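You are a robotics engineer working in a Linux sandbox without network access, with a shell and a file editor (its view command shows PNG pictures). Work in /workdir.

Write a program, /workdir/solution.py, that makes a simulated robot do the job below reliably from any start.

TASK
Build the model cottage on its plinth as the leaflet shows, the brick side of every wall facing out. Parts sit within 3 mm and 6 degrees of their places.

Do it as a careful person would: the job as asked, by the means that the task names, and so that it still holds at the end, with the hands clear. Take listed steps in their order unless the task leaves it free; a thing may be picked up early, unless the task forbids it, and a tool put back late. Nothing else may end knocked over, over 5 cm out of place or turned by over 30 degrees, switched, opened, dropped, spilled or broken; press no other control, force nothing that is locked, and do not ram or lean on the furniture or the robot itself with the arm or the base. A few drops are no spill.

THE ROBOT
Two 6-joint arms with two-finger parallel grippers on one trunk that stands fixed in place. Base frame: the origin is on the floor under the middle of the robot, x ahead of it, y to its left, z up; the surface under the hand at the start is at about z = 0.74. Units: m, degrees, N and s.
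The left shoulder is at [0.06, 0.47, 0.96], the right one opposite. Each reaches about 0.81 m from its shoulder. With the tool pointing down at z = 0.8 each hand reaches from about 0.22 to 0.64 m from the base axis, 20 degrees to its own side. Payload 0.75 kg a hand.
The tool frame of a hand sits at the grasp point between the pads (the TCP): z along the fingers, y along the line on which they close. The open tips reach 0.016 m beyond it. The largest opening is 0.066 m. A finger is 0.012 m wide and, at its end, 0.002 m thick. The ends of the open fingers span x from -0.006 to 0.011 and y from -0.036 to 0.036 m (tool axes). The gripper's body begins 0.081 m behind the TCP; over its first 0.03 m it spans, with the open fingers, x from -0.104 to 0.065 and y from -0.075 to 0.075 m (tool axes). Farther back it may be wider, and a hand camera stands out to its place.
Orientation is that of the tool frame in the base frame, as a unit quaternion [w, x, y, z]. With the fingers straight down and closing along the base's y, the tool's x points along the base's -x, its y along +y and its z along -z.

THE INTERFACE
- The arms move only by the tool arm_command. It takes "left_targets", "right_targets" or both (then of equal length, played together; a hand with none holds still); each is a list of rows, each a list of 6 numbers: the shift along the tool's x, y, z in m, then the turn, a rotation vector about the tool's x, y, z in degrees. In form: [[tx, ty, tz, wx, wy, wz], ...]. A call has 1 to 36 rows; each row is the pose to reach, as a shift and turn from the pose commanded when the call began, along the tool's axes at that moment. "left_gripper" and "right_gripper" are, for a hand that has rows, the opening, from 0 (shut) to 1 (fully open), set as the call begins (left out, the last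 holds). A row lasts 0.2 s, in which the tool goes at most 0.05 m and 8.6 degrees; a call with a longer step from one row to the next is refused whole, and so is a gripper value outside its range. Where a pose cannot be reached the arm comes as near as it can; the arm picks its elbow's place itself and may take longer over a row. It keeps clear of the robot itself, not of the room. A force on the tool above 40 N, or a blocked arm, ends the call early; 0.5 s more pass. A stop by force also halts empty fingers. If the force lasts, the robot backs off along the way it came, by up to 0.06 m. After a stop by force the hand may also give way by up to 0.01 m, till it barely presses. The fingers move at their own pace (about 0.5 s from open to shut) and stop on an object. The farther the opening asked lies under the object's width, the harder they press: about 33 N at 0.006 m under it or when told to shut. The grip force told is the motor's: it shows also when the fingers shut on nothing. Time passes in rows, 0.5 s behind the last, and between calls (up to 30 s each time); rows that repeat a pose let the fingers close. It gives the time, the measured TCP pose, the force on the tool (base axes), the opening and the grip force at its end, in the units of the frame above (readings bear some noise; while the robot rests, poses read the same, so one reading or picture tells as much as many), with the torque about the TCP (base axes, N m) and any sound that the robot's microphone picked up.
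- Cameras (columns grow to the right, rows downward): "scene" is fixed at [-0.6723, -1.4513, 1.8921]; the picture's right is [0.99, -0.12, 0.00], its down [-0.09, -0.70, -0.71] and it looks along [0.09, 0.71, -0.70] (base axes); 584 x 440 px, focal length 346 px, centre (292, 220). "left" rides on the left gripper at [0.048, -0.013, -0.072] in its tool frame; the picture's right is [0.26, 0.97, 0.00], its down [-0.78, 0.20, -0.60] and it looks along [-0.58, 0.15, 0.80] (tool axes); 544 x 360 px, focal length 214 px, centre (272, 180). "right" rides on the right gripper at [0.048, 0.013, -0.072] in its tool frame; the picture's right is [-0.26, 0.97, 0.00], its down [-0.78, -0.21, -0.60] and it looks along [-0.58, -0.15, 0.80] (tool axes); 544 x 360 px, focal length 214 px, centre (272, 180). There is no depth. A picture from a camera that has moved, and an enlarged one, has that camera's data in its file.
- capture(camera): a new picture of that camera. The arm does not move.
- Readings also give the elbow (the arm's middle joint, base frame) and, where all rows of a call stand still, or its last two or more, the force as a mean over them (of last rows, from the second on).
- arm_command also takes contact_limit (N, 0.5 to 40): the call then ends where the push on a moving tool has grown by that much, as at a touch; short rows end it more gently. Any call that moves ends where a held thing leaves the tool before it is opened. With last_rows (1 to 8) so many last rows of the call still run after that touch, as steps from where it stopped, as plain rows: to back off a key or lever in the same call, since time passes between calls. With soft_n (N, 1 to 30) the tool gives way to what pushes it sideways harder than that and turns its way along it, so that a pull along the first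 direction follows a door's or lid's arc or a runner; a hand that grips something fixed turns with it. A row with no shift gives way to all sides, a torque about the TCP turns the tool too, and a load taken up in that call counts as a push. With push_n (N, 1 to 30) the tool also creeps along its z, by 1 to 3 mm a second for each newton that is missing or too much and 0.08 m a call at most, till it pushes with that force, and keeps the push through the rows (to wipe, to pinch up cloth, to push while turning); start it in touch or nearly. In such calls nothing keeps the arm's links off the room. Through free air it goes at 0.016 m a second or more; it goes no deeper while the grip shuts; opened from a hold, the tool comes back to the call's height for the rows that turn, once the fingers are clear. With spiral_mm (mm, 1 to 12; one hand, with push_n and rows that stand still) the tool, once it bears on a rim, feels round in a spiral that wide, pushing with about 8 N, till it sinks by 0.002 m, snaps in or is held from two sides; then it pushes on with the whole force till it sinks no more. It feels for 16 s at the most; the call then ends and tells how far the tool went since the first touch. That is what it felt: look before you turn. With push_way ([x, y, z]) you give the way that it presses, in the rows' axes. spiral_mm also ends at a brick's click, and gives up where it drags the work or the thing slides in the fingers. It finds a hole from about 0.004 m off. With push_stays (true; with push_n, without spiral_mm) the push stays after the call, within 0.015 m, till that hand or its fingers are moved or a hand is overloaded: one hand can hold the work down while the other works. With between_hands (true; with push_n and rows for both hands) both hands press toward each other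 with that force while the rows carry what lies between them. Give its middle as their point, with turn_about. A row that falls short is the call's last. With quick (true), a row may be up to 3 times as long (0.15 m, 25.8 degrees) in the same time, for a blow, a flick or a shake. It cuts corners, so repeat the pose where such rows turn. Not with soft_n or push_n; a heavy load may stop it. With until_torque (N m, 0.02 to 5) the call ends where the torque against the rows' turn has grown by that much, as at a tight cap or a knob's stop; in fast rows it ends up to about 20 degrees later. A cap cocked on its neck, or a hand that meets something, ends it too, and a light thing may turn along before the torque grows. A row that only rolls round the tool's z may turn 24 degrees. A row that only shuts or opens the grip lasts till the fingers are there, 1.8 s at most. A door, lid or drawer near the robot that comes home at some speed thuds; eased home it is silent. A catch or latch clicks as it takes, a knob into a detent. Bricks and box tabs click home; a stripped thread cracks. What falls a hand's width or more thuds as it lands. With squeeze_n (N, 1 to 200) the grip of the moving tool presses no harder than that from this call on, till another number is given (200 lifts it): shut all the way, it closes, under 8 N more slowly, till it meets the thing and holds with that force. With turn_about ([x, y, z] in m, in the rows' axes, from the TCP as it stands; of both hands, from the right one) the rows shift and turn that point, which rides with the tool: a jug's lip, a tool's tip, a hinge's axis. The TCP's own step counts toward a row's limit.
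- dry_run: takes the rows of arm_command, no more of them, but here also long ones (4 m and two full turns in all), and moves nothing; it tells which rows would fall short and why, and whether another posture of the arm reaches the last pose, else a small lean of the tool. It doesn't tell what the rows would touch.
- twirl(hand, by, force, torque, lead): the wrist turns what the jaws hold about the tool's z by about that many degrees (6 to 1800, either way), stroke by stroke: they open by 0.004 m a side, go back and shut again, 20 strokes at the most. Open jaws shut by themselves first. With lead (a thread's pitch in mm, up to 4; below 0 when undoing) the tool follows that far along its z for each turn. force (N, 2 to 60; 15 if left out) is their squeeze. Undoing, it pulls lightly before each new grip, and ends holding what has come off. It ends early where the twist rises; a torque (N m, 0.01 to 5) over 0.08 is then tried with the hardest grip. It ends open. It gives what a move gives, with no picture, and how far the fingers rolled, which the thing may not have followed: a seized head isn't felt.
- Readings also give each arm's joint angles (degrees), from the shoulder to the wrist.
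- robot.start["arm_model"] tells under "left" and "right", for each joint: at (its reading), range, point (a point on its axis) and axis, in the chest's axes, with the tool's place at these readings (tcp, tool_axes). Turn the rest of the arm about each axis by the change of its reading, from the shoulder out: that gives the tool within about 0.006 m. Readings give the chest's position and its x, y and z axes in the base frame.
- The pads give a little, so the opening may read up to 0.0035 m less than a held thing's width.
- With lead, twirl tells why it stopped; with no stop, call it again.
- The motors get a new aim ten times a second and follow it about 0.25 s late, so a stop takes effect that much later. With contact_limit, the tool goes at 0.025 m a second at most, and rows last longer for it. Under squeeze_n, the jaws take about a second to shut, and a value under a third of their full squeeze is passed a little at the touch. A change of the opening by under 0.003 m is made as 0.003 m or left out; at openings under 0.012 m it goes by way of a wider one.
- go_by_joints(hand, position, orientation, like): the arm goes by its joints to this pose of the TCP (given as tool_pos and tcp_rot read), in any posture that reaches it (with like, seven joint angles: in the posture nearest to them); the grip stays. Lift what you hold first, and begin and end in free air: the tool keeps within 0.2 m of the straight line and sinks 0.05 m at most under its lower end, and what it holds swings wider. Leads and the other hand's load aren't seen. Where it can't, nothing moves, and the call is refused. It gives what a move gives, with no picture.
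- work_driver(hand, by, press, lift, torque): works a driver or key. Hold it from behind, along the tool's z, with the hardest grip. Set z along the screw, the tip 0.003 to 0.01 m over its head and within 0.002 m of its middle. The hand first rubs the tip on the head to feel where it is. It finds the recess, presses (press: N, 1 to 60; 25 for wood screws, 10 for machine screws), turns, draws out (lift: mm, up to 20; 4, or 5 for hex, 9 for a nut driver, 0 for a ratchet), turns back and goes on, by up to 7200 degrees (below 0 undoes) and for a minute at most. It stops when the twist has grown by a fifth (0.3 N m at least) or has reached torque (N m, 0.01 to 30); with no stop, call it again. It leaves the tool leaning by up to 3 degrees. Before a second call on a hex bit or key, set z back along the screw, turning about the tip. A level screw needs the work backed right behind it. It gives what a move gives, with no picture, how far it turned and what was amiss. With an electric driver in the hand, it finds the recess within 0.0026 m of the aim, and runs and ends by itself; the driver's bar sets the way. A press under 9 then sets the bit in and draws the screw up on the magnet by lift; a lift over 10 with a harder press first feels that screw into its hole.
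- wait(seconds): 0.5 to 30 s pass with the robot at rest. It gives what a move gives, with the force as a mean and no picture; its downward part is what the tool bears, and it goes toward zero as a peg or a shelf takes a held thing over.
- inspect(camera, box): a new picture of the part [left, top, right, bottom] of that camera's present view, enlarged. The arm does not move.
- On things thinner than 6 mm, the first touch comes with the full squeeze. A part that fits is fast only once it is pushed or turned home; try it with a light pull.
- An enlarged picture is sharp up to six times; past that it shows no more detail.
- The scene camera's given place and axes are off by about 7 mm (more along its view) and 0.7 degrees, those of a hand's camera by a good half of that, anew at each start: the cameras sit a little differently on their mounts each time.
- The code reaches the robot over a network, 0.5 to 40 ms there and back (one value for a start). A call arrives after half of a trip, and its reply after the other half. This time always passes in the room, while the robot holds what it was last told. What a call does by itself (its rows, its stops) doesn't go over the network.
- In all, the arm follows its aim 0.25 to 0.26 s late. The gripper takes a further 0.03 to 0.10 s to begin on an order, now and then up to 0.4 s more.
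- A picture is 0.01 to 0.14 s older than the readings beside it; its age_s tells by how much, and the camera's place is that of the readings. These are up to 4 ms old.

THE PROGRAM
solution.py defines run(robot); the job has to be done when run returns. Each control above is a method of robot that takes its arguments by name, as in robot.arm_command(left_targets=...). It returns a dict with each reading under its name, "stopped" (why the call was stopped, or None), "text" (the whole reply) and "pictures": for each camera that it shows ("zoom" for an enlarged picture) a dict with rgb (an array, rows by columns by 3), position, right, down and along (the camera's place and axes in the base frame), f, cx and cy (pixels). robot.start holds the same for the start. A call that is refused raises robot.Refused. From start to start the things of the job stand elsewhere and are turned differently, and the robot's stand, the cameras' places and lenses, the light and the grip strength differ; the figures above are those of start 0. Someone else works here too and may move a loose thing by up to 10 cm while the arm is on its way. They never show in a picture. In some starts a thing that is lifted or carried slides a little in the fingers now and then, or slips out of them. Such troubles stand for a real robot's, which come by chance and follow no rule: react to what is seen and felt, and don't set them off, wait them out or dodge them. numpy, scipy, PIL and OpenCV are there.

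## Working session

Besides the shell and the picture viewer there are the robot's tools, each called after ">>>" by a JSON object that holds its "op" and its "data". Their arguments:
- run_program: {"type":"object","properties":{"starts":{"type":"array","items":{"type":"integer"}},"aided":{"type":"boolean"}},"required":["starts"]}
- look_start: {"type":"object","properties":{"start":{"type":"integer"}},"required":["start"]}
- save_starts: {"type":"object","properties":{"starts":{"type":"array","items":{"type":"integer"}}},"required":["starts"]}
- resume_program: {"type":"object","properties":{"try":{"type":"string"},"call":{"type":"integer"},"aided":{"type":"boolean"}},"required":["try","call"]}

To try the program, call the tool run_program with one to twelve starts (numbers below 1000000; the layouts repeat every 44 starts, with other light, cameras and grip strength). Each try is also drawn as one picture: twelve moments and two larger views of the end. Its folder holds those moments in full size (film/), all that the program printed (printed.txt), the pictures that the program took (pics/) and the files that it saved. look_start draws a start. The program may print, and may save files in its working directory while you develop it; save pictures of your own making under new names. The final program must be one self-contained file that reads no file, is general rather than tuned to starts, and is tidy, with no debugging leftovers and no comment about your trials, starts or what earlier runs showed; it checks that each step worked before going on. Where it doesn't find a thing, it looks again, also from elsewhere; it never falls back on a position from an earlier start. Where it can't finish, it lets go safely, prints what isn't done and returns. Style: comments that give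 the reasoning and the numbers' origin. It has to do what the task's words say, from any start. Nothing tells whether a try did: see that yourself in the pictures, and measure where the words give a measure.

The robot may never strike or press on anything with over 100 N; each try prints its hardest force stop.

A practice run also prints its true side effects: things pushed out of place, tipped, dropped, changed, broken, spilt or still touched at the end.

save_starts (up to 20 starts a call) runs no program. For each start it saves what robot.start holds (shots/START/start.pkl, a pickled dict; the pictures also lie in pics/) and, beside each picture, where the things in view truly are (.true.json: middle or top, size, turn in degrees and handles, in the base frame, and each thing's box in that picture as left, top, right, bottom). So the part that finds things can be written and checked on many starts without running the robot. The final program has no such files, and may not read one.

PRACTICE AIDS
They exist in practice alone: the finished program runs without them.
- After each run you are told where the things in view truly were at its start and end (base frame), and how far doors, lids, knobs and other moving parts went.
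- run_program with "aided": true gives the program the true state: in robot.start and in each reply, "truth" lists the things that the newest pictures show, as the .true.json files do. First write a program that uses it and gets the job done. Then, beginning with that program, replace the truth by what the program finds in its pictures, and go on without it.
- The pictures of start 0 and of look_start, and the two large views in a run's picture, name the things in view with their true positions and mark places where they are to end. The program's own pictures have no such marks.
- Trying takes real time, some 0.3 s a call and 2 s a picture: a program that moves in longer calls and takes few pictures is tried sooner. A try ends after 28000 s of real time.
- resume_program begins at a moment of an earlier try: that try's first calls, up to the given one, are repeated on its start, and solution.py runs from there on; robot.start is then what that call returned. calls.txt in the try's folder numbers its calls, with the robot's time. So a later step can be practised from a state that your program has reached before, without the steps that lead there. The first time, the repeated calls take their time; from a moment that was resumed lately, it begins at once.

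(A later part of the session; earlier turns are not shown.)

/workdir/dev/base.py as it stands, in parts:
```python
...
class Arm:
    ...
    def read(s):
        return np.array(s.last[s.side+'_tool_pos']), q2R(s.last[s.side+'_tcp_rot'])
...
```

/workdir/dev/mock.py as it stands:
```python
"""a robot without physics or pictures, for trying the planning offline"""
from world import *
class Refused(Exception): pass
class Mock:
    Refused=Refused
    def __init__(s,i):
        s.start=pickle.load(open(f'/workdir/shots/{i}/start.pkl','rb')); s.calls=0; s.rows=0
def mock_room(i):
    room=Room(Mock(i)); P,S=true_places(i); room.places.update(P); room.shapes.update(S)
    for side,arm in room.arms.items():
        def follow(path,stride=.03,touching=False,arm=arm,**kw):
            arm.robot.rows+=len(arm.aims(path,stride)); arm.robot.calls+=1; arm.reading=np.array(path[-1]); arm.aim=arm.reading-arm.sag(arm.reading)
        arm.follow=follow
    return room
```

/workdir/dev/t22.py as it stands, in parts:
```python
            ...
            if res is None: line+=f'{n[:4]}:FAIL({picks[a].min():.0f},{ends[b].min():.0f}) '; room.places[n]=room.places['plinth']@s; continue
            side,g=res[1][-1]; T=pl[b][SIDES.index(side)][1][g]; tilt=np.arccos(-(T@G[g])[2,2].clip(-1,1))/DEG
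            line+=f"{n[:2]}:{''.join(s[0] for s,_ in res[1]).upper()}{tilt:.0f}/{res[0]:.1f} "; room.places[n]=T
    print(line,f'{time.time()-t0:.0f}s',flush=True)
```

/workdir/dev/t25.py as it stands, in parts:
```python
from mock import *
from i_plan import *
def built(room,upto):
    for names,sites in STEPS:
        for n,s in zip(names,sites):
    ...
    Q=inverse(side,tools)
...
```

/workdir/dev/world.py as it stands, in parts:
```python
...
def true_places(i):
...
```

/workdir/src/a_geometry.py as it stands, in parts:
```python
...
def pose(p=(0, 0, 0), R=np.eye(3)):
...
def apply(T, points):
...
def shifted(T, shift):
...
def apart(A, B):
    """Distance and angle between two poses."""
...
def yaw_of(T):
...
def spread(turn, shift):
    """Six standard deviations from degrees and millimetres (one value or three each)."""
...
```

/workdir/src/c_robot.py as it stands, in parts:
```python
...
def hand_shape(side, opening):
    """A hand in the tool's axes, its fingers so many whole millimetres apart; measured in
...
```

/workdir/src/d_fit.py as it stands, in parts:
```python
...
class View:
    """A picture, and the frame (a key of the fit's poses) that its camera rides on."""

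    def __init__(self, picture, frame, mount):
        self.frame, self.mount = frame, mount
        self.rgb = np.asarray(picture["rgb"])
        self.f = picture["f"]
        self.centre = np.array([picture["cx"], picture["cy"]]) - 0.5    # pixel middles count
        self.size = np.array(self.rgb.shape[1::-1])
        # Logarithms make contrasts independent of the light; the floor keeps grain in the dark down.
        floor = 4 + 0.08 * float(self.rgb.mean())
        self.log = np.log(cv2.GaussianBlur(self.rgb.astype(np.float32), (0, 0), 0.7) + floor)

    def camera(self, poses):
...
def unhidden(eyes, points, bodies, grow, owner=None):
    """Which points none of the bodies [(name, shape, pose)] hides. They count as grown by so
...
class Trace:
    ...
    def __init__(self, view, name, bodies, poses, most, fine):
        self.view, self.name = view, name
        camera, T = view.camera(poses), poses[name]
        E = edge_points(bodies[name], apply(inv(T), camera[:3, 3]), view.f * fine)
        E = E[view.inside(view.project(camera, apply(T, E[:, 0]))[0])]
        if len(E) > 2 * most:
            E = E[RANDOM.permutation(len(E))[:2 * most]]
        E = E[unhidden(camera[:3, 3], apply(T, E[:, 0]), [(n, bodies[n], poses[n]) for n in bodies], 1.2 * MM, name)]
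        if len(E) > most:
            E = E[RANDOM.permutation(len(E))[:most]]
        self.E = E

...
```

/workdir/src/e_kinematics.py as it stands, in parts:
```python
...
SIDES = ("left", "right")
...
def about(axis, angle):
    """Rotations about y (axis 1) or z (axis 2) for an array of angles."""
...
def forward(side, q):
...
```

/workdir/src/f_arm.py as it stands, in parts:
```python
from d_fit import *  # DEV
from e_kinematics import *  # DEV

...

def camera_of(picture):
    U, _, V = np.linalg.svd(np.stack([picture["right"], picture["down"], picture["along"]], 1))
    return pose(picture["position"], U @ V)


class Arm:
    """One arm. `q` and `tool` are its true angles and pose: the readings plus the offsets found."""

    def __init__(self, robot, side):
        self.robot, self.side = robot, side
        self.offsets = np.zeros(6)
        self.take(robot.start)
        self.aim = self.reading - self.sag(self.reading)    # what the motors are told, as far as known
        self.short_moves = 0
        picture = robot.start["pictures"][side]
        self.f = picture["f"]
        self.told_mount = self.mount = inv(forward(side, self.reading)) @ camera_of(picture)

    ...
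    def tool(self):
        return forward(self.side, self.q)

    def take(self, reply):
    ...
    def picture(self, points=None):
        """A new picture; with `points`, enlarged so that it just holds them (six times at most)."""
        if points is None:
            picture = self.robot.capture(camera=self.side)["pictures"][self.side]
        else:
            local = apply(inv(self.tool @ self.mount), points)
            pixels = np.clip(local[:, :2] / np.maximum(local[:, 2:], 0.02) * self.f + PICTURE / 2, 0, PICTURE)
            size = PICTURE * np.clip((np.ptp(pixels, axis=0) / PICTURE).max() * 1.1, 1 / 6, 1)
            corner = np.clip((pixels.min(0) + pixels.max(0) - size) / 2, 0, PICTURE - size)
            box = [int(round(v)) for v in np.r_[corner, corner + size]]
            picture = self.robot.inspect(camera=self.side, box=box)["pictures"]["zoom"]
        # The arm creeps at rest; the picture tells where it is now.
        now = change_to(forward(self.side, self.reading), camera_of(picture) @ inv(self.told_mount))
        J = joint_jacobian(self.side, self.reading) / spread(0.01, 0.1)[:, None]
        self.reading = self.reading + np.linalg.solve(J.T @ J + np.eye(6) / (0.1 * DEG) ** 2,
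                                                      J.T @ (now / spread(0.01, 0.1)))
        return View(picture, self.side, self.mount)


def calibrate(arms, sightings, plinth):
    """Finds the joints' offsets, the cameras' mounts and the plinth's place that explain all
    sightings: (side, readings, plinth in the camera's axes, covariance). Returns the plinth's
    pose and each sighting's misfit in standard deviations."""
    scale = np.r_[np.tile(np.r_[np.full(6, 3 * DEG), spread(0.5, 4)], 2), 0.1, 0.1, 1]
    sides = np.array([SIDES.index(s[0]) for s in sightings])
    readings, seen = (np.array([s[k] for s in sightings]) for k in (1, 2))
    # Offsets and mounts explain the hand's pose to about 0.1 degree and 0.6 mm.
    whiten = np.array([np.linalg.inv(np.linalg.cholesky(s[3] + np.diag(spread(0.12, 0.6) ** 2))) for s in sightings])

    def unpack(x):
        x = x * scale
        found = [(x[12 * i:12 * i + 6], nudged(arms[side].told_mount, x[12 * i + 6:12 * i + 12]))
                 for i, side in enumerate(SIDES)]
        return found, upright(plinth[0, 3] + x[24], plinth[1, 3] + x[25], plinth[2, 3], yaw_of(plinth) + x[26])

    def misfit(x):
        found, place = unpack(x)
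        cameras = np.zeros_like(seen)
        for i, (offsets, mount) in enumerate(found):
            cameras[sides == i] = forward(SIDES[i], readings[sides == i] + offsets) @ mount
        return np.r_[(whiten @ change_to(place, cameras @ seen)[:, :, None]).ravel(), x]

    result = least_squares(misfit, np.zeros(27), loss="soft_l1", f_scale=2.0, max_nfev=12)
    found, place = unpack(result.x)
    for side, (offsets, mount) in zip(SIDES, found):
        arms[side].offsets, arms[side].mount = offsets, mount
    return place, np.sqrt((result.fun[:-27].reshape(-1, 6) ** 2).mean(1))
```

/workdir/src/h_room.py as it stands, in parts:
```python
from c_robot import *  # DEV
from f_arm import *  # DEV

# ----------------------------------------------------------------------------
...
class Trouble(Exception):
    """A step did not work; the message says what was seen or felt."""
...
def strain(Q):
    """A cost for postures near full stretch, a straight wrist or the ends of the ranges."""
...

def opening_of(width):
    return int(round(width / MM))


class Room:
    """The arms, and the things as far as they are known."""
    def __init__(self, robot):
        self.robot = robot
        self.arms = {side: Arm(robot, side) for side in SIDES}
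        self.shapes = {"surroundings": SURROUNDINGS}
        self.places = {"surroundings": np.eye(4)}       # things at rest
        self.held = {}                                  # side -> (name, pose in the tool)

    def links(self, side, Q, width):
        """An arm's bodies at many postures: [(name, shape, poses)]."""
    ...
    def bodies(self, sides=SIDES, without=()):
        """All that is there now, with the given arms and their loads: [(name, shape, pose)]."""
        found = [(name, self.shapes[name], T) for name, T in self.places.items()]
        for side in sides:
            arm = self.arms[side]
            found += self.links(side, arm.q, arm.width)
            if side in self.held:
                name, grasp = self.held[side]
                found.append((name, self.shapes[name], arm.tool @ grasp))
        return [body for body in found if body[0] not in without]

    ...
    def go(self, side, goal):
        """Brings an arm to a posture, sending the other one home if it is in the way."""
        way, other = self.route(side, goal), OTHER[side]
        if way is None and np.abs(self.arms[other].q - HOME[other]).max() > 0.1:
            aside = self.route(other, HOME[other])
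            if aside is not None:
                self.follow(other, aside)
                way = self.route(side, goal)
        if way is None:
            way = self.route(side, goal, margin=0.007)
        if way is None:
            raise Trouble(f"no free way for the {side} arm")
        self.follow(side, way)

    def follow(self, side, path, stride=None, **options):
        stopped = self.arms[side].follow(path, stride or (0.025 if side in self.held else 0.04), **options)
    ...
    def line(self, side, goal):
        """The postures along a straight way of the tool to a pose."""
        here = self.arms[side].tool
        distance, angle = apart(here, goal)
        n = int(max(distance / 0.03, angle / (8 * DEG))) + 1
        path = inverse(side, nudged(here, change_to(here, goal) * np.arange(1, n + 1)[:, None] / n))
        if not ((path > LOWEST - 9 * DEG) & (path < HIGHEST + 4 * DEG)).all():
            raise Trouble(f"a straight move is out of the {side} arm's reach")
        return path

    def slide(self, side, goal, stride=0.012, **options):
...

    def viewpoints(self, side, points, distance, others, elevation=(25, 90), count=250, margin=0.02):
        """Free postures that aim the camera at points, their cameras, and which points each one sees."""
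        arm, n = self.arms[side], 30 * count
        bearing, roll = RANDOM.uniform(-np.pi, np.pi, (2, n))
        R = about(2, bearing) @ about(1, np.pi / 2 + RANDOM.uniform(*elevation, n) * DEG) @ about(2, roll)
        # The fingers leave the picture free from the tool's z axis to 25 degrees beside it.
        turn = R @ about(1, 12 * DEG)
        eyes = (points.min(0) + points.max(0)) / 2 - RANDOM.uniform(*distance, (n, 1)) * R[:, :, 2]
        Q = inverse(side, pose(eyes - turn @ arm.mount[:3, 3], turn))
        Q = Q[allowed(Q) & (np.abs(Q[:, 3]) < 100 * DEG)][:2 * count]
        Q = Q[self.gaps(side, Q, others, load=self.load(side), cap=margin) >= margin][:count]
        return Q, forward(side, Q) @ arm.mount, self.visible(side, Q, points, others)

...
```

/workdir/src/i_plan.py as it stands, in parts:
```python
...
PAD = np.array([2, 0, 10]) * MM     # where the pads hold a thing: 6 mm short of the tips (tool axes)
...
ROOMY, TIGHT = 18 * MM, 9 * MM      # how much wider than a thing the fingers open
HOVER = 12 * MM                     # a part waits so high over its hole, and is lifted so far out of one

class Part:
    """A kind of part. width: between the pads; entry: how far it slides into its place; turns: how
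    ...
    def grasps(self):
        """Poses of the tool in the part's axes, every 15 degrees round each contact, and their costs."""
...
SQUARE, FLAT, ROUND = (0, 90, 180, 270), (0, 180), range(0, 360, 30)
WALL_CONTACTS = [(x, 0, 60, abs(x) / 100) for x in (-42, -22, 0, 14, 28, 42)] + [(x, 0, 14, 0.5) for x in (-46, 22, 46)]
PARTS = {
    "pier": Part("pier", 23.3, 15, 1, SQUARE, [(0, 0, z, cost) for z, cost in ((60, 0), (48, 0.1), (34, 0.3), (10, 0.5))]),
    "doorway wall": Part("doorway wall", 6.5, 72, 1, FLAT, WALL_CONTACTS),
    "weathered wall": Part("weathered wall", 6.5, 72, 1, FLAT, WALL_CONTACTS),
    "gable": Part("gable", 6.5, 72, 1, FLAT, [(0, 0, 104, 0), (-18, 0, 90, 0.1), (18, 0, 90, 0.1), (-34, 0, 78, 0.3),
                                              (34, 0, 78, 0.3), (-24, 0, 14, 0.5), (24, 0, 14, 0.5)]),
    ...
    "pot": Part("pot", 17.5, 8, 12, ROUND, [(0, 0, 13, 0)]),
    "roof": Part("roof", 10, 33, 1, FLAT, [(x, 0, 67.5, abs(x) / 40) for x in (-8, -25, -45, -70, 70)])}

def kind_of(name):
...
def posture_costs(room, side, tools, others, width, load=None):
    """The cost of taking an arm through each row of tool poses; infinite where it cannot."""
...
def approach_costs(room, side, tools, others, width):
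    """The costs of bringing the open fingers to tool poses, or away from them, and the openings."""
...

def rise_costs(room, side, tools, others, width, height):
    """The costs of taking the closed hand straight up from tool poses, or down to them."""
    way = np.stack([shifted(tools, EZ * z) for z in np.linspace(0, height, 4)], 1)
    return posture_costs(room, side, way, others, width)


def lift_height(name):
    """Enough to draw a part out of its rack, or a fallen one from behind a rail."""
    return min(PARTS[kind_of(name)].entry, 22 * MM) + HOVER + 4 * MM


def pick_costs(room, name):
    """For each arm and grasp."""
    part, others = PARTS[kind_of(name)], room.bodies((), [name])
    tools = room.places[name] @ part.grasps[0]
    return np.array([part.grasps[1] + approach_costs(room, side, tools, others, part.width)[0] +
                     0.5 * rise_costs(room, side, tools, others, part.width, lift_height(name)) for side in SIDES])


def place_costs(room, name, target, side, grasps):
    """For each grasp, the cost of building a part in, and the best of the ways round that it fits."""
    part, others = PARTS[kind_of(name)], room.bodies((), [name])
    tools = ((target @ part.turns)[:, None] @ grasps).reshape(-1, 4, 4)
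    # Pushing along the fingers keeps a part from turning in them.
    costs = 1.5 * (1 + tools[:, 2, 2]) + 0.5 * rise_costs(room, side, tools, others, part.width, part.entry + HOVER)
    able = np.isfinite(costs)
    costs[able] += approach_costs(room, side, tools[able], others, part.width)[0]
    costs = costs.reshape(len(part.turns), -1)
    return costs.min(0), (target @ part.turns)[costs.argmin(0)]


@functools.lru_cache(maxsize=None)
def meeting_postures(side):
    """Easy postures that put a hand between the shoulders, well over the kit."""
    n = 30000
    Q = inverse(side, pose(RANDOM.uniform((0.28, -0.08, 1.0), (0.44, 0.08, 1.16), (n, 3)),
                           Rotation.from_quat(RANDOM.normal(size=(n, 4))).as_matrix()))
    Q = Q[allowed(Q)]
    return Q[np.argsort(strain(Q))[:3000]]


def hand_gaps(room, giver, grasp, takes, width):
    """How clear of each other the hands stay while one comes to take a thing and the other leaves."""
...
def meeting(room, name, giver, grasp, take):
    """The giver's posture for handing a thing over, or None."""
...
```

```bash
cd /workdir; python - <<'E'
s=open('src/d_fit.py').read()
s=s.replace('''    """A picture, and the frame (a key of the fit's poses) that its camera rides on."""

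    def __init__(self, picture, frame, mount):
        self.frame, self.mount = frame, mount
''','''    """A picture, the frame (a key of the fit's poses) that its camera rides on, and the shape
    of the hand in that frame."""

    def __init__(self, picture, frame, mount, hand=None):
        self.frame, self.mount, self.hand = frame, mount, hand
''')
s=s.replace('''        E = E[unhidden(camera[:3, 3], apply(T, E[:, 0]), [(n, bodies[n], poses[n]) for n in bodies], 1.2 * MM, name)]
''','''        about = [(n, shape, poses[n]) for n, shape in {**bodies, view.frame: view.hand}.items() if shape]
        E = E[unhidden(camera[:3, 3], apply(T, E[:, 0]), about, 1.2 * MM, name)]
''')
open('src/d_fit.py','w').write(s)

s=open('src/f_arm.py').read()
s=s.replace("from d_fit import *  # DEV\n","from c_robot import *  # DEV\nfrom d_fit import *  # DEV\n")
s=s.replace('''    """One arm. `q` and `tool` are its true angles and pose: the readings plus the offsets found."""''',
'''    """One arm. `q` and `tool` are its true angles and pose: the readings plus the offsets found.
    `bias` is what the last look showed to be left of the error; it holds near that place only."""''')
s=s.replace("        self.offsets = np.zeros(6)\n","        self.offsets, self.bias = np.zeros(6), np.eye(4)\n")
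s=s.replace("        return forward(self.side, self.q)\n","        return self.bias @ forward(self.side, self.q)\n")
s=s.replace("return View(picture, self.side, self.mount)","return View(picture, self.side, self.mount, hand_shape(self.side, opening_of(self.width)))")
s=s.replace('''def camera_of(picture):''','''def opening_of(width):
    return int(round(width / MM))


def camera_of(picture):''')
s=s.replace('''    result = least_squares(misfit, np.zeros(27), loss="soft_l1", f_scale=2.0, max_nfev=12)
''','''    rough = least_squares(misfit, np.zeros(27), max_nfev=6)
    result = least_squares(misfit, rough.x, loss="soft_l1", f_scale=2.0, max_nfev=15)
''')
s=s.replace("np.diag(spread(0.12, 0.6) ** 2)","np.diag(spread(0.2, 0.6) ** 2)").replace("about 0.1 degree and 0.6 mm","about 0.2 degree and 0.6 mm")
open('src/f_arm.py','w').write(s)

s=open('src/h_room.py').read()
s=s.replace("from c_robot import *  # DEV\n","")
s=s.replace('''def opening_of(width):
    return int(round(width / MM))


''','')
s=s.replace('''        self.held = {}                                  # side -> (name, pose in the tool)
''','''        self.bases = {}                                 # name -> the board or plinth that it rests on
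        self.held = {}                                  # side -> (name, pose in the tool)
''')
s=s.replace('''            found += self.links(side, arm.q, arm.width)
''','''            found += [(name, shape, arm.bias @ T) for name, shape, T in self.links(side, arm.q, arm.width)]
''')
s=s.replace('''            raise Trouble(f"no free way for the {side} arm")
        self.follow(side, way)
''','''            raise Trouble(f"no free way for the {side} arm")
        self.arms[side].bias = np.eye(4)
        self.follow(side, way)
''')
s=s.replace('''        here = self.arms[side].tool
        distance, angle = apart(here, goal)
''','''        here, goal = inv(self.arms[side].bias) @ [self.arms[side].tool, goal]
        distance, angle = apart(here, goal)
''')
s=s.replace('''    def viewpoints(self''','''    def reach(self, side, goal, within=0.7 * MM):
        """A straight move in free air; friction leaves a little of it undone, which is made up for."""
        for _ in range(3):
            distance, angle = apart(self.arms[side].tool, goal)
            if distance + 0.07 * angle < within:
                break
            self.slide(side, goal)

    def viewpoints(self''')
open('src/h_room.py','w').write(s)

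s=open('src/i_plan.py').read()
s=s.replace("HOVER = 12 * MM  ","HOVER = 18 * MM  ")
s=s.replace("WALL_CONTACTS = [(x, 0, 60, abs(x) / 100) for x in (-42, -22, 0, 14, 28, 42)]","WALL_CONTACTS = [(x, 0, 62, abs(x) / 100) for x in (-36, -24, -12, 0, 12, 24, 36)]")
s=s.replace('Part("roof", 10, 33,','Part("roof", 10, 43,')
s=s.replace("HOVER + 4 * MM","HOVER")
old=s[s.index('def rise_costs'):s.index('def lift_height')]
s=s.replace(old,'''def rise_costs(room, side, tools, others, width, heights):
    """The costs of taking the closed hand straight up or down between two heights over tool poses."""
    way = np.stack([shifted(tools, EZ * z) for z in np.linspace(*heights, 4)], 1)
    return posture_costs(room, side, way, others, width)


''')
s=s.replace("part.width, lift_height(name))","part.width, (0, lift_height(name)))")
old=s[s.index('def place_costs'):s.index('@functools.lru_cache(maxsize=None)\ndef meeting_postures')]
s=s.replace(old,'''def place_costs(room, name, target, side, grasps):
    """For each grasp: the cost of building a part in, the best way round for the part, and how far
    short of its seat it is let go. Between the gables a tilted hand may have no room to see a
    wall all the way down; well into its grooves, that slides home by itself."""
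    part, others = PARTS[kind_of(name)], room.bodies((), [name])
    tools = ((target @ part.turns)[:, None] @ grasps).reshape(-1, 4, 4)
    shorts = np.array([0, 7, 14, 22] if part.entry > 0.05 else [0]) * MM
    costs = []
    for short in shorts:
        # Pushing along the fingers keeps a part from turning in them.
        cost = 1.5 * (1 + tools[:, 2, 2]) + (short > 0) + short / 0.008
        cost += 0.5 * rise_costs(room, side, tools, others, part.width, (short, part.entry + HOVER))
        able = np.isfinite(cost)
        cost[able] += approach_costs(room, side, shifted(tools[able], EZ * short), others, part.width)[0]
        costs.append(cost)
    costs = np.reshape(costs, (-1, len(grasps)))
    short, turn = np.divmod(costs.argmin(0), len(part.turns))
    return costs.min(0), part.turns[turn], shorts[short]


''')
open('src/i_plan.py','w').write(s)
s=open('dev/t22.py').read()
s=s.replace("T=pl[b][SIDES.index(side)][1][g];","T=room.places['plinth']@s@pl[b][SIDES.index(side)][1][g]; sh=pl[b][SIDES.index(side)][2][g];").replace("{tilt:.0f}/","{tilt:.0f}{'^%d'%(sh*1e3) if sh else ''}/")
open('dev/t22.py','w').write(s)
E
cd dev; (OMP_NUM_THREADS=1 python t22.py $(seq 0 21) > /tmp/a.txt &  OMP_NUM_THREADS=1 python t22.py $(seq 22 43) > /tmp/b.txt; wait); cat /tmp/a.txt /tmp/b.txt
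```

```text
{'pier': 292, 'doorway wall': 194, 'weathered wall': 194, 'gable': 164, 'door': 76, 'stack': 248, 'lamp post': 504, 'pot': 288, 'roof': 85} 0.7493789196014404
 0 st:R15/0.1 do:R0/0.3 pi:L15/0.1 pi:L15/0.1 pier:FAIL(0,0) pier:FAIL(1,0) fi:L30/0.2 se:LR60/6.1 do:L30/1.8 we:L30^14/4.5 ro:R30/1.1 la:R0/0.0 po:R15/1.1  4s
 1 st:R0/0.0 do:R0/0.0 pi:L30/0.2 pi:L45/0.6 pi:LR15/6.2 pier:FAIL(inf,0) fi:L15/0.2 se:LR45/6.1 do:L30/1.8 we:L45^22/5.1 ro:R15/0.7 la:R0/0.0 po:R0/0.9  4s
 2 st:R30/0.2 do:L30/0.2 pi:L0/0.0 pi:L0/0.0 pi:L15/0.1 pi:LR30/6.7 se:L0/0.0 fi:L45/0.7 do:L30/2.4 we:L15/0.4 ro:R15/1.9 la:R0/0.0 po:R30/1.4  5s
 3 st:R30/0.2 do:L45/0.9 pi:L0/0.0 pi:L15/0.1 pi:L45/2.5 pi:LR15/10.0 fi:L15/0.1 se:L45/0.7 do:L30/2.2 we:L30/1.1 ro:R30/1.7 la:R0/0.0 po:R30/1.4  4s
 4 st:R15/0.2 do:L45/0.7 pi:L15/0.2 pi:L30/0.2 pi:L60/1.1 pi:LR15/6.3 fi:L15/0.1 se:L45/0.7 do:L30/2.2 we:L45^22/4.6 ro:R30/1.3 la:R0/0.0 po:R15/1.4  4s
 5 st:R30/0.2 do:L30/0.2 pi:L0/0.0 pi:L15/0.1 pi:L15/0.1 pi:LR30/6.8 fi:L0/0.0 se:L45/0.7 do:L30/2.4 we:L15/0.3 ro:R30/2.1 la:R0/0.0 po:R30/1.4  4s
 6 st:R15/0.2 door:FAIL(0,inf) pi:R30/0.5 pi:RLR30/11.4 pi:LR15/6.5 pi:LR45/9.3 fi:LR45/5.7 se:LR75/9.1 door:FAIL(0,3) weat:FAIL(0,inf) ro:R15/2.1 la:R0/0.0 po:R30/1.4  3s
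 7 st:R15/0.1 do:L45/1.5 pi:L0/0.0 pi:L0/0.0 pi:LR15/6.2 pi:LR15/6.6 fi:L0/0.0 se:L45/1.4 do:L30/1.9 we:L15/0.7 ro:R30/1.1 la:R0/0.0 po:R15/1.1  4s
 8 st:R15/0.1 do:L45/0.8 pi:L0/0.0 pi:L15/0.1 pi:L30/0.2 pier:FAIL(0,0) fi:L15/0.1 se:L45/0.7 do:L30/2.2 we:L30/1.4 ro:R30/1.1 la:R0/0.0 po:R15/1.1  4s
 9 st:R45/0.7 do:L30/0.2 pi:L0/0.0 pi:L0/0.0 pi:L30/0.2 pi:LR30/6.8 fi:L0/0.0 se:L45/0.7 do:L30/2.1 we:L0/0.3 ro:R30/2.1 la:R0/0.0 po:R45/1.7  4s
10 st:R15/0.1 do:R0/1.5 pi:L15/0.1 pi:L45/0.6 pi:L45/2.8 pi:LR0/11.9 fi:L30/0.2 se:L60/3.0 do:L30/0.6 weat:FAIL(0,inf) ro:R15/0.8 la:R0/0.0 po:R15/1.1  4s
11 st:R15/0.1 do:L45/0.7 pi:L0/0.0 pi:L15/0.2 pi:L30/0.2 pier:FAIL(0,0) fi:L15/0.1 se:L45/0.7 do:L30/2.3 we:L45^22/4.8 ro:R30/1.3 la:R0/0.0 po:R30/1.4  4s
12 st:R75/1.7 do:L45/1.0 pi:L15/0.2 pi:L30/0.3 pi:L75/6.4 pier:FAIL(1,inf) fi:L30/0.2 se:L60/2.0 do:L30/0.6 weat:FAIL(0,inf) ro:R60/4.9 la:R15/0.1 po:R45/2.1  2s
13 st:R30/0.2 do:L30/0.2 pi:L0/0.0 pi:L0/0.0 pi:L15/0.1 pier:FAIL(0,0) se:L0/0.0 fi:L45/0.7 do:L30/2.4 we:L0/0.2 ro:R30/2.1 la:R0/0.0 po:R30/1.4  5s
14 st:R0/0.0 do:R0/0.0 pi:L0/0.0 pi:L30/0.2 pi:L45/2.8 pi:RLR15/10.1 fi:L15/0.2 se:LR45/6.1 do:L30/1.8 we:L45^22/7.3 ro:R15/0.7 la:R0/0.0 po:R0/0.9  5s
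15 st:R15/0.1 do:L45/0.9 pi:L0/0.0 pi:L15/0.2 pi:L45/0.7 pi:LR15/6.3 fi:L15/0.1 se:L45/1.5 do:L30/2.2 we:L30/0.9 ro:R30/1.1 la:R0/0.0 po:R15/1.1  4s
16 st:R30/0.2 door:FAIL(0,0) pi:L30/0.2 pi:L45/2.7 pier:FAIL(0,0) pier:FAIL(inf,0) fi:L30/0.3 se:LR60/6.4 do:L45^22/4.9 weat:FAIL(0,inf) ro:R30/1.3 la:R0/0.0 po:R15/1.3  4s
17 st:R45/1.0 do:L30/0.3 pi:L0/0.0 pi:L0/0.0 pi:L15/0.1 pier:FAIL(0,inf) fi:L0/0.0 se:L45/0.7 do:L30/2.1 we:L0/0.3 ro:R45/2.4 la:R15/0.1 po:R45/1.8  4s
18 st:R30/0.2 do:L45/1.4 pi:L0/0.0 pi:L15/0.1 pi:LR15/6.2 pier:FAIL(0,0) fi:L15/0.1 se:L60/2.7 do:L30/2.2 we:L30/0.9 ro:R15/1.9 la:R0/0.0 po:R30/1.4  4s
19 st:R30/0.2 door:FAIL(0,0) pi:L15/0.1 pi:L45/1.3 pier:FAIL(0,0) pier:FAIL(2,1) fi:L30/1.8 se:LR75/7.1 do:L45^22/4.6 weat:FAIL(0,inf) ro:R30/2.1 la:R0/0.0 po:R30/1.4  4s
20 st:R30/0.2 do:L45/1.3 pi:L0/0.0 pi:L15/0.1 pi:LR15/6.2 pier:FAIL(inf,0) fi:L15/0.1 se:L60/2.8 do:L30/2.2 we:L30/0.9 ro:R30/1.4 la:R0/0.0 po:R15/1.3  4s
21 st:R15/0.2 do:L45/1.2 pi:L0/0.0 pi:L15/0.2 pi:L45/3.3 pi:LR15/5.8 fi:L15/0.1 se:L60/1.6 do:L30/2.2 we:L45^22/4.7 ro:R30/1.3 la:R0/0.0 po:R15/1.3  4s
{'pier': 292, 'doorway wall': 194, 'weathered wall': 194, 'gable': 164, 'door': 76, 'stack': 248, 'lamp post': 504, 'pot': 288, 'roof': 85} 0.7529902458190918
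22 st:R45/0.4 door:FAIL(0,0) pi:L15/0.1 pi:L45/2.5 pi:LR15/9.9 pier:FAIL(0,inf) fi:L30/0.3 se:LR75/7.1 do:L30/2.0 weat:FAIL(0,inf) ro:R45/2.4 la:R0/0.0 po:R45/1.7  3s
23 st:R15/0.1 do:R0/3.7 pi:L15/0.1 pi:L30/0.2 pier:FAIL(0,0) pier:FAIL(0,0) fi:L30/0.2 se:LR60/6.4 do:L30/0.6 we:L45^22/7.4 ro:R30/1.1 la:R0/0.0 po:R15/1.1  4s
24 st:R15/0.1 do:L45/1.2 pi:L0/0.0 pi:L0/0.0 pi:L30/0.2 pier:FAIL(inf,0) fi:L0/0.0 se:L45/0.7 do:L30/2.2 we:L15/0.3 ro:R30/1.1 la:R0/0.0 po:R15/1.3  4s
25 st:R30/0.2 do:L30/0.2 pi:L0/0.0 pi:L0/0.0 pi:L15/0.1 pi:LR30/7.2 fi:L0/0.0 se:L45/0.7 do:L30/2.4 we:L15/0.6 ro:R15/1.9 la:R0/0.0 po:R30/1.4  4s
26 st:R30/0.2 do:L30/0.3 pi:L0/0.0 pi:L15/0.1 pi:L15/0.1 pier:FAIL(0,0) fi:L0/0.0 se:L45/0.7 do:L30/0.8 we:L30/0.9 ro:R30/2.1 la:R0/0.0 po:R30/1.4  4s
27 st:R15/0.1 do:R0/0.0 pi:L15/0.1 pi:L30/0.2 pi:R45/0.7 pier:FAIL(0,0) fi:L30/0.3 se:LR45/6.3 do:L30/1.6 we:L45^22/7.6 ro:R0/0.2 la:R15/0.1 po:R0/0.9  4s
28 st:R15/0.1 do:L45/1.0 pi:L0/0.0 pi:L15/0.1 pi:L30/0.2 pi:LR15/7.0 se:L0/0.0 fi:L45/0.7 do:L30/2.2 we:L15/0.8 ro:R30/1.1 la:R0/0.0 po:R15/1.1  4s
29 st:R0/0.0 do:R0/0.0 pi:L15/0.1 pi:L30/0.2 pier:FAIL(0,0) pier:FAIL(1,0) fi:L45/2.8 se:LR60/6.7 do:L30/1.6 we:L45^22/6.5 ro:R15/0.7 la:R0/0.0 po:R15/1.1  4s
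30 st:R30/0.2 do:L45/1.3 pi:L0/0.0 pi:L15/0.1 pi:L45/2.3 pier:FAIL(0,0) fi:L15/0.1 se:L60/3.0 do:L30/2.3 we:L30/0.8 ro:R30/1.5 la:R0/0.0 po:R15/1.4  4s
31 st:R45/0.6 do:L30/0.2 pi:L0/0.0 pi:L0/0.0 pi:L15/0.1 pi:LR45/10.8 fi:L0/0.0 se:L45/0.7 do:L30/2.1 we:L0/0.3 ro:R45/2.4 la:R15/0.1 po:R45/1.8  4s
32 st:R30/0.2 do:L30/0.2 pi:L0/0.0 pi:L0/0.0 pi:L15/0.1 pi:LR30/7.0 fi:L0/0.0 se:L45/0.7 do:L30/2.0 we:L15/0.4 ro:R30/2.1 la:R0/0.0 po:R30/1.4  4s
33 st:R30/0.2 door:FAIL(0,0) pi:L15/0.1 pi:L45/1.7 pier:FAIL(0,0) pi:LR30/9.9 fi:L30/0.3 se:LR60/6.4 do:L30/1.7 weat:FAIL(0,inf) ro:R15/2.1 la:R0/0.0 po:R30/1.4  3s
34 st:R15/0.1 do:R0/2.0 pi:L30/0.3 pi:L30/0.3 pi:L45/2.1 pi:LR15/6.7 fi:L30/0.2 se:L60/1.5 do:L30/0.6 weat:FAIL(0,inf) ro:R15/0.8 la:R0/0.0 po:R15/1.1  4s
35 st:R0/0.0 do:R0/0.0 pi:L15/0.1 pi:L45/0.6 pi:LR15/5.5 pi:LR15/6.3 fi:L45/0.8 se:LR45/6.3 do:L45^22/5.8 we:LR15^7/11.9 ro:R0/0.2 la:R15/0.1 po:R0/0.8  4s
36 st:R45/0.4 door:FAIL(0,3) pi:L30/0.3 pier:FAIL(0,0) pier:FAIL(0,1) pier:FAIL(inf,3) fi:L30/1.9 se:LR75/7.1 door:FAIL(0,inf) weat:FAIL(0,inf) ro:R30/2.1 la:R0/0.0 po:R30/1.6  3s
37 st:R15/0.2 door:FAIL(0,inf) pi:L45/1.9 pi:R75/2.2 pi:R45/6.8 pier:FAIL(0,0) se:LR45/5.8 fi:LR60/6.5 door:FAIL(0,3) weat:FAIL(0,inf) ro:R15/2.0 la:R0/0.0 po:R30/1.4  3s
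38 st:R15/0.1 do:L45/1.2 pi:L0/0.0 pi:L15/0.2 pi:L45/1.0 pi:LR15/6.3 fi:L15/0.1 se:L60/1.5 do:L30/2.2 we:L30^14/3.9 ro:R30/1.2 la:R0/0.0 po:R15/1.3  4s
39 st:R15/0.1 do:R0/3.9 pi:L15/0.1 pi:L30/0.2 pi:LR15/5.8 pier:FAIL(inf,0) fi:L30/0.3 se:LR60/6.4 do:L30/0.8 we:L45^22/8.6 ro:R30/1.3 la:R0/0.0 po:R15/1.1  4s
40 st:R15/0.1 do:R0/0.8 pi:L30/0.3 pi:R60/2.0 pi:LR15/7.3 pier:FAIL(inf,1) fi:L45/3.3 se:LR60/6.5 do:LR0^7/13.8 weat:FAIL(0,inf) ro:R15/1.0 la:R0/0.0 po:R15/1.1  4s
41 st:R30/0.2 do:L45/0.6 pi:L0/0.0 pi:L15/0.1 pi:L30/0.2 pi:LR15/7.7 fi:L15/0.1 se:L45/0.7 do:L30/1.8 we:L30/1.9 ro:R15/1.9 la:R0/0.0 po:R30/1.4  4s
42 st:R30/0.2 do:L60/1.7 pi:L0/0.0 pi:L15/0.1 pi:L30/0.3 pi:LR15/8.1 fi:L15/0.1 se:L45/0.7 do:L30/2.2 we:L30/1.1 ro:R30/1.7 la:R0/0.0 po:R30/1.4  4s
43 st:R0/0.0 do:R0/0.0 pi:L15/0.2 pi:R30/0.3 pier:FAIL(0,0) pi:LR15/6.3 fi:L30/0.4 se:LR45/6.3 do:L45^22/5.8 we:LR15^7/11.9 ro:R0/0.4 la:R15/0.1 po:R0/0.8  6s
```

```bash
cd /workdir/dev; cat > t26.py <<'E'
from t25 import *
import h_room
dense=[(x,0,z,0) for x in range(-48,49,6) for z in (63,)]
rows=np.array(list(itertools.product(range(len(dense)),(0,180),np.arange(90,271,5))))
c=np.array(dense,float)[rows[:,0]]; R=about(2,rows[:,1]*DEG)@about(1,rows[:,2]*DEG); G=pose(c[:,:3]*MM-R@PAD,R)
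for i in (0,1,6,10,12,16,19,22,33,34,36,37,40):
    line=''
    for n in ('doorway wall','weathered wall'):
      for back in (0,0.04):
        room=mock_room(i); room.places['plinth'][0,3]-=back; T=built(room,n); others=room.bodies((),[n]); best=None
        for short in (0,10,20,25,30,35,40,45,50,55):
            for side in SIDES:
                t=T@G; cost=rise_costs(room,side,t,others,.0065,(short*MM,.08)); a=np.isfinite(cost)
                cost[a]+=approach_costs(room,side,shifted(t[a],EZ*short*MM),others,.0065)[0]; k=cost.argmin()
                if np.isfinite(cost[k]) and (best is None or cost[k]<best[0]): best=(cost[k],side[0],short,c[k,0],rows[k,2]-180)
            if best and best[0]<3: break
        line+=' | '+('none' if best is None else '%.1f %s ^%d x%d t%d'%best)
    p=true_places(i)[0]['plinth']; print(i,(p[:2,3]*1e3).round(),round(yaw_of(p)/DEG),line,flush=True)
E
OMP_NUM_THREADS=1 python t26.py
```

```text
0 [441. -41.] -81  | 0.2 l ^0 x12 t-30 | 0.2 l ^0 x12 t-30 | 2.4 l ^0 x-24 t40 | 0.6 l ^0 x-12 t30
1 [411. -49.] -94  | 0.2 l ^0 x12 t-30 | 0.2 l ^0 x12 t-30 | 2.4 r ^0 x36 t15 | 0.2 r ^0 x36 t-10
6 [ 542. -107.] -91  | 1.3 r ^10 x-36 t15 | 0.2 r ^10 x-36 t10 | 1.6 r ^35 x-36 t-40 | 2.2 r ^30 x-36 t-35
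10 [444. -42.] -98  | 0.2 l ^0 x12 t-30 | 0.2 l ^0 x12 t-30 | 2.9 r ^20 x48 t25 | 2.1 r ^0 x36 t15
12 [548.  57.] -87  | 0.2 l ^0 x12 t-30 | 0.2 l ^0 x12 t-30 | 1.7 l ^40 x48 t-50 | 2.1 l ^10 x-18 t40
16 [494. -48.] -96  | 1.3 l ^10 x18 t40 | 0.3 l ^0 x12 t-30 | 2.2 r ^30 x-36 t-35 | 2.2 r ^30 x-36 t-35
19 [510. -45.] -86  | 2.7 l ^0 x24 t40 | 0.3 l ^0 x12 t-30 | 2.8 r ^35 x-30 t-45 | 2.2 r ^30 x-36 t-35
22 [530.  -5.] -88  | 1.3 l ^0 x18 t-35 | 0.2 l ^0 x12 t-30 | 1.8 l ^45 x48 t-60 | 2.7 l ^30 x24 t-40
33 [499. -31.] -91  | 1.0 l ^0 x18 t-35 | 0.2 l ^0 x12 t-30 | 2.5 r ^30 x-36 t-35 | 2.2 r ^30 x-36 t-35
34 [442. -39.] -100  | 0.2 l ^0 x12 t-30 | 0.2 l ^0 x12 t-30 | 2.5 r ^20 x48 t25 | 2.0 r ^0 x36 t15
36 [546. -27.] -96  | 2.2 r ^30 x36 t-35 | 2.2 l ^0 x18 t-35 | 1.6 r ^40 x-48 t-50 | 2.3 r ^30 x-36 t-35
37 [531. -93.] -90  | 1.3 r ^10 x-36 t15 | 0.2 r ^10 x-36 t10 | 2.9 r ^30 x-30 t-40 | 2.2 r ^30 x-36 t-35
40 [492. -91.] -97  | 0.2 r ^10 x-36 t10 | 0.1 r ^10 x-24 t0 | 2.2 r ^30 x-36 t-35 | 2.5 r ^0 x36 t15
```

```bash
cd /workdir/dev; cat > t27.py <<'E'
from mock import *
from i_plan import *
room=mock_room(8); part=PARTS['pier']; G=part.grasps[0]
for side in SIDES:
    Q=meeting_postures(side); z=forward(side,Q)[:,:3,2]; print(len(Q),strain(Q).max(),np.percentile(z,[1,25,50,75,99],axis=0).T)
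rng=np.random.default_rng(0); res=[]
for i in rng.integers(len(G),size=25):
    g=hand_gaps(room,'left',G[i],G,part.width); ks=np.flatnonzero(g>.01)
    for k in rng.permutation(ks)[:6]:
        t=time.time(); m=meeting(room,'pier 1','left',G[i],G[k]); B=inv(G[i])@G[k]; res.append((B[2,2],B[1,1],B[0,0],m is not None,len(ks),time.time()-t))
res=np.array(res); res=res[np.argsort(res[:,0])]
for r in np.array_split(res,8): print(r.mean(0))
E
OMP_NUM_THREADS=1 python t27.py
```

```text
3000 0.0 [[-0.72 -0.21  0.31  0.88  1.  ]
 [-0.99 -0.8  -0.45 -0.1   0.39]
 [-0.96 -0.67 -0.39 -0.13  0.28]]
3000 0.0 [[-0.7  -0.23  0.29  0.87  1.  ]
 [-0.38  0.11  0.46  0.8   0.99]
 [-0.96 -0.68 -0.4  -0.13  0.26]]
[-0.99 -0.22  0.22  1.   45.83  0.02]
[-0.92  0.22 -0.19  1.   53.44  0.02]
[-0.68 -0.12  0.06  1.   79.94  0.02]
[-0.48 -0.18  0.04  1.   58.53  0.01]
[-0.31 -0.18  0.1   1.   62.18  0.01]
[-0.19  0.   -0.04  1.   51.41  0.02]
[-0.    0.24  0.11  1.   61.94  0.01]
[ 0.24  0.12  0.14  1.   52.76  0.01]
```

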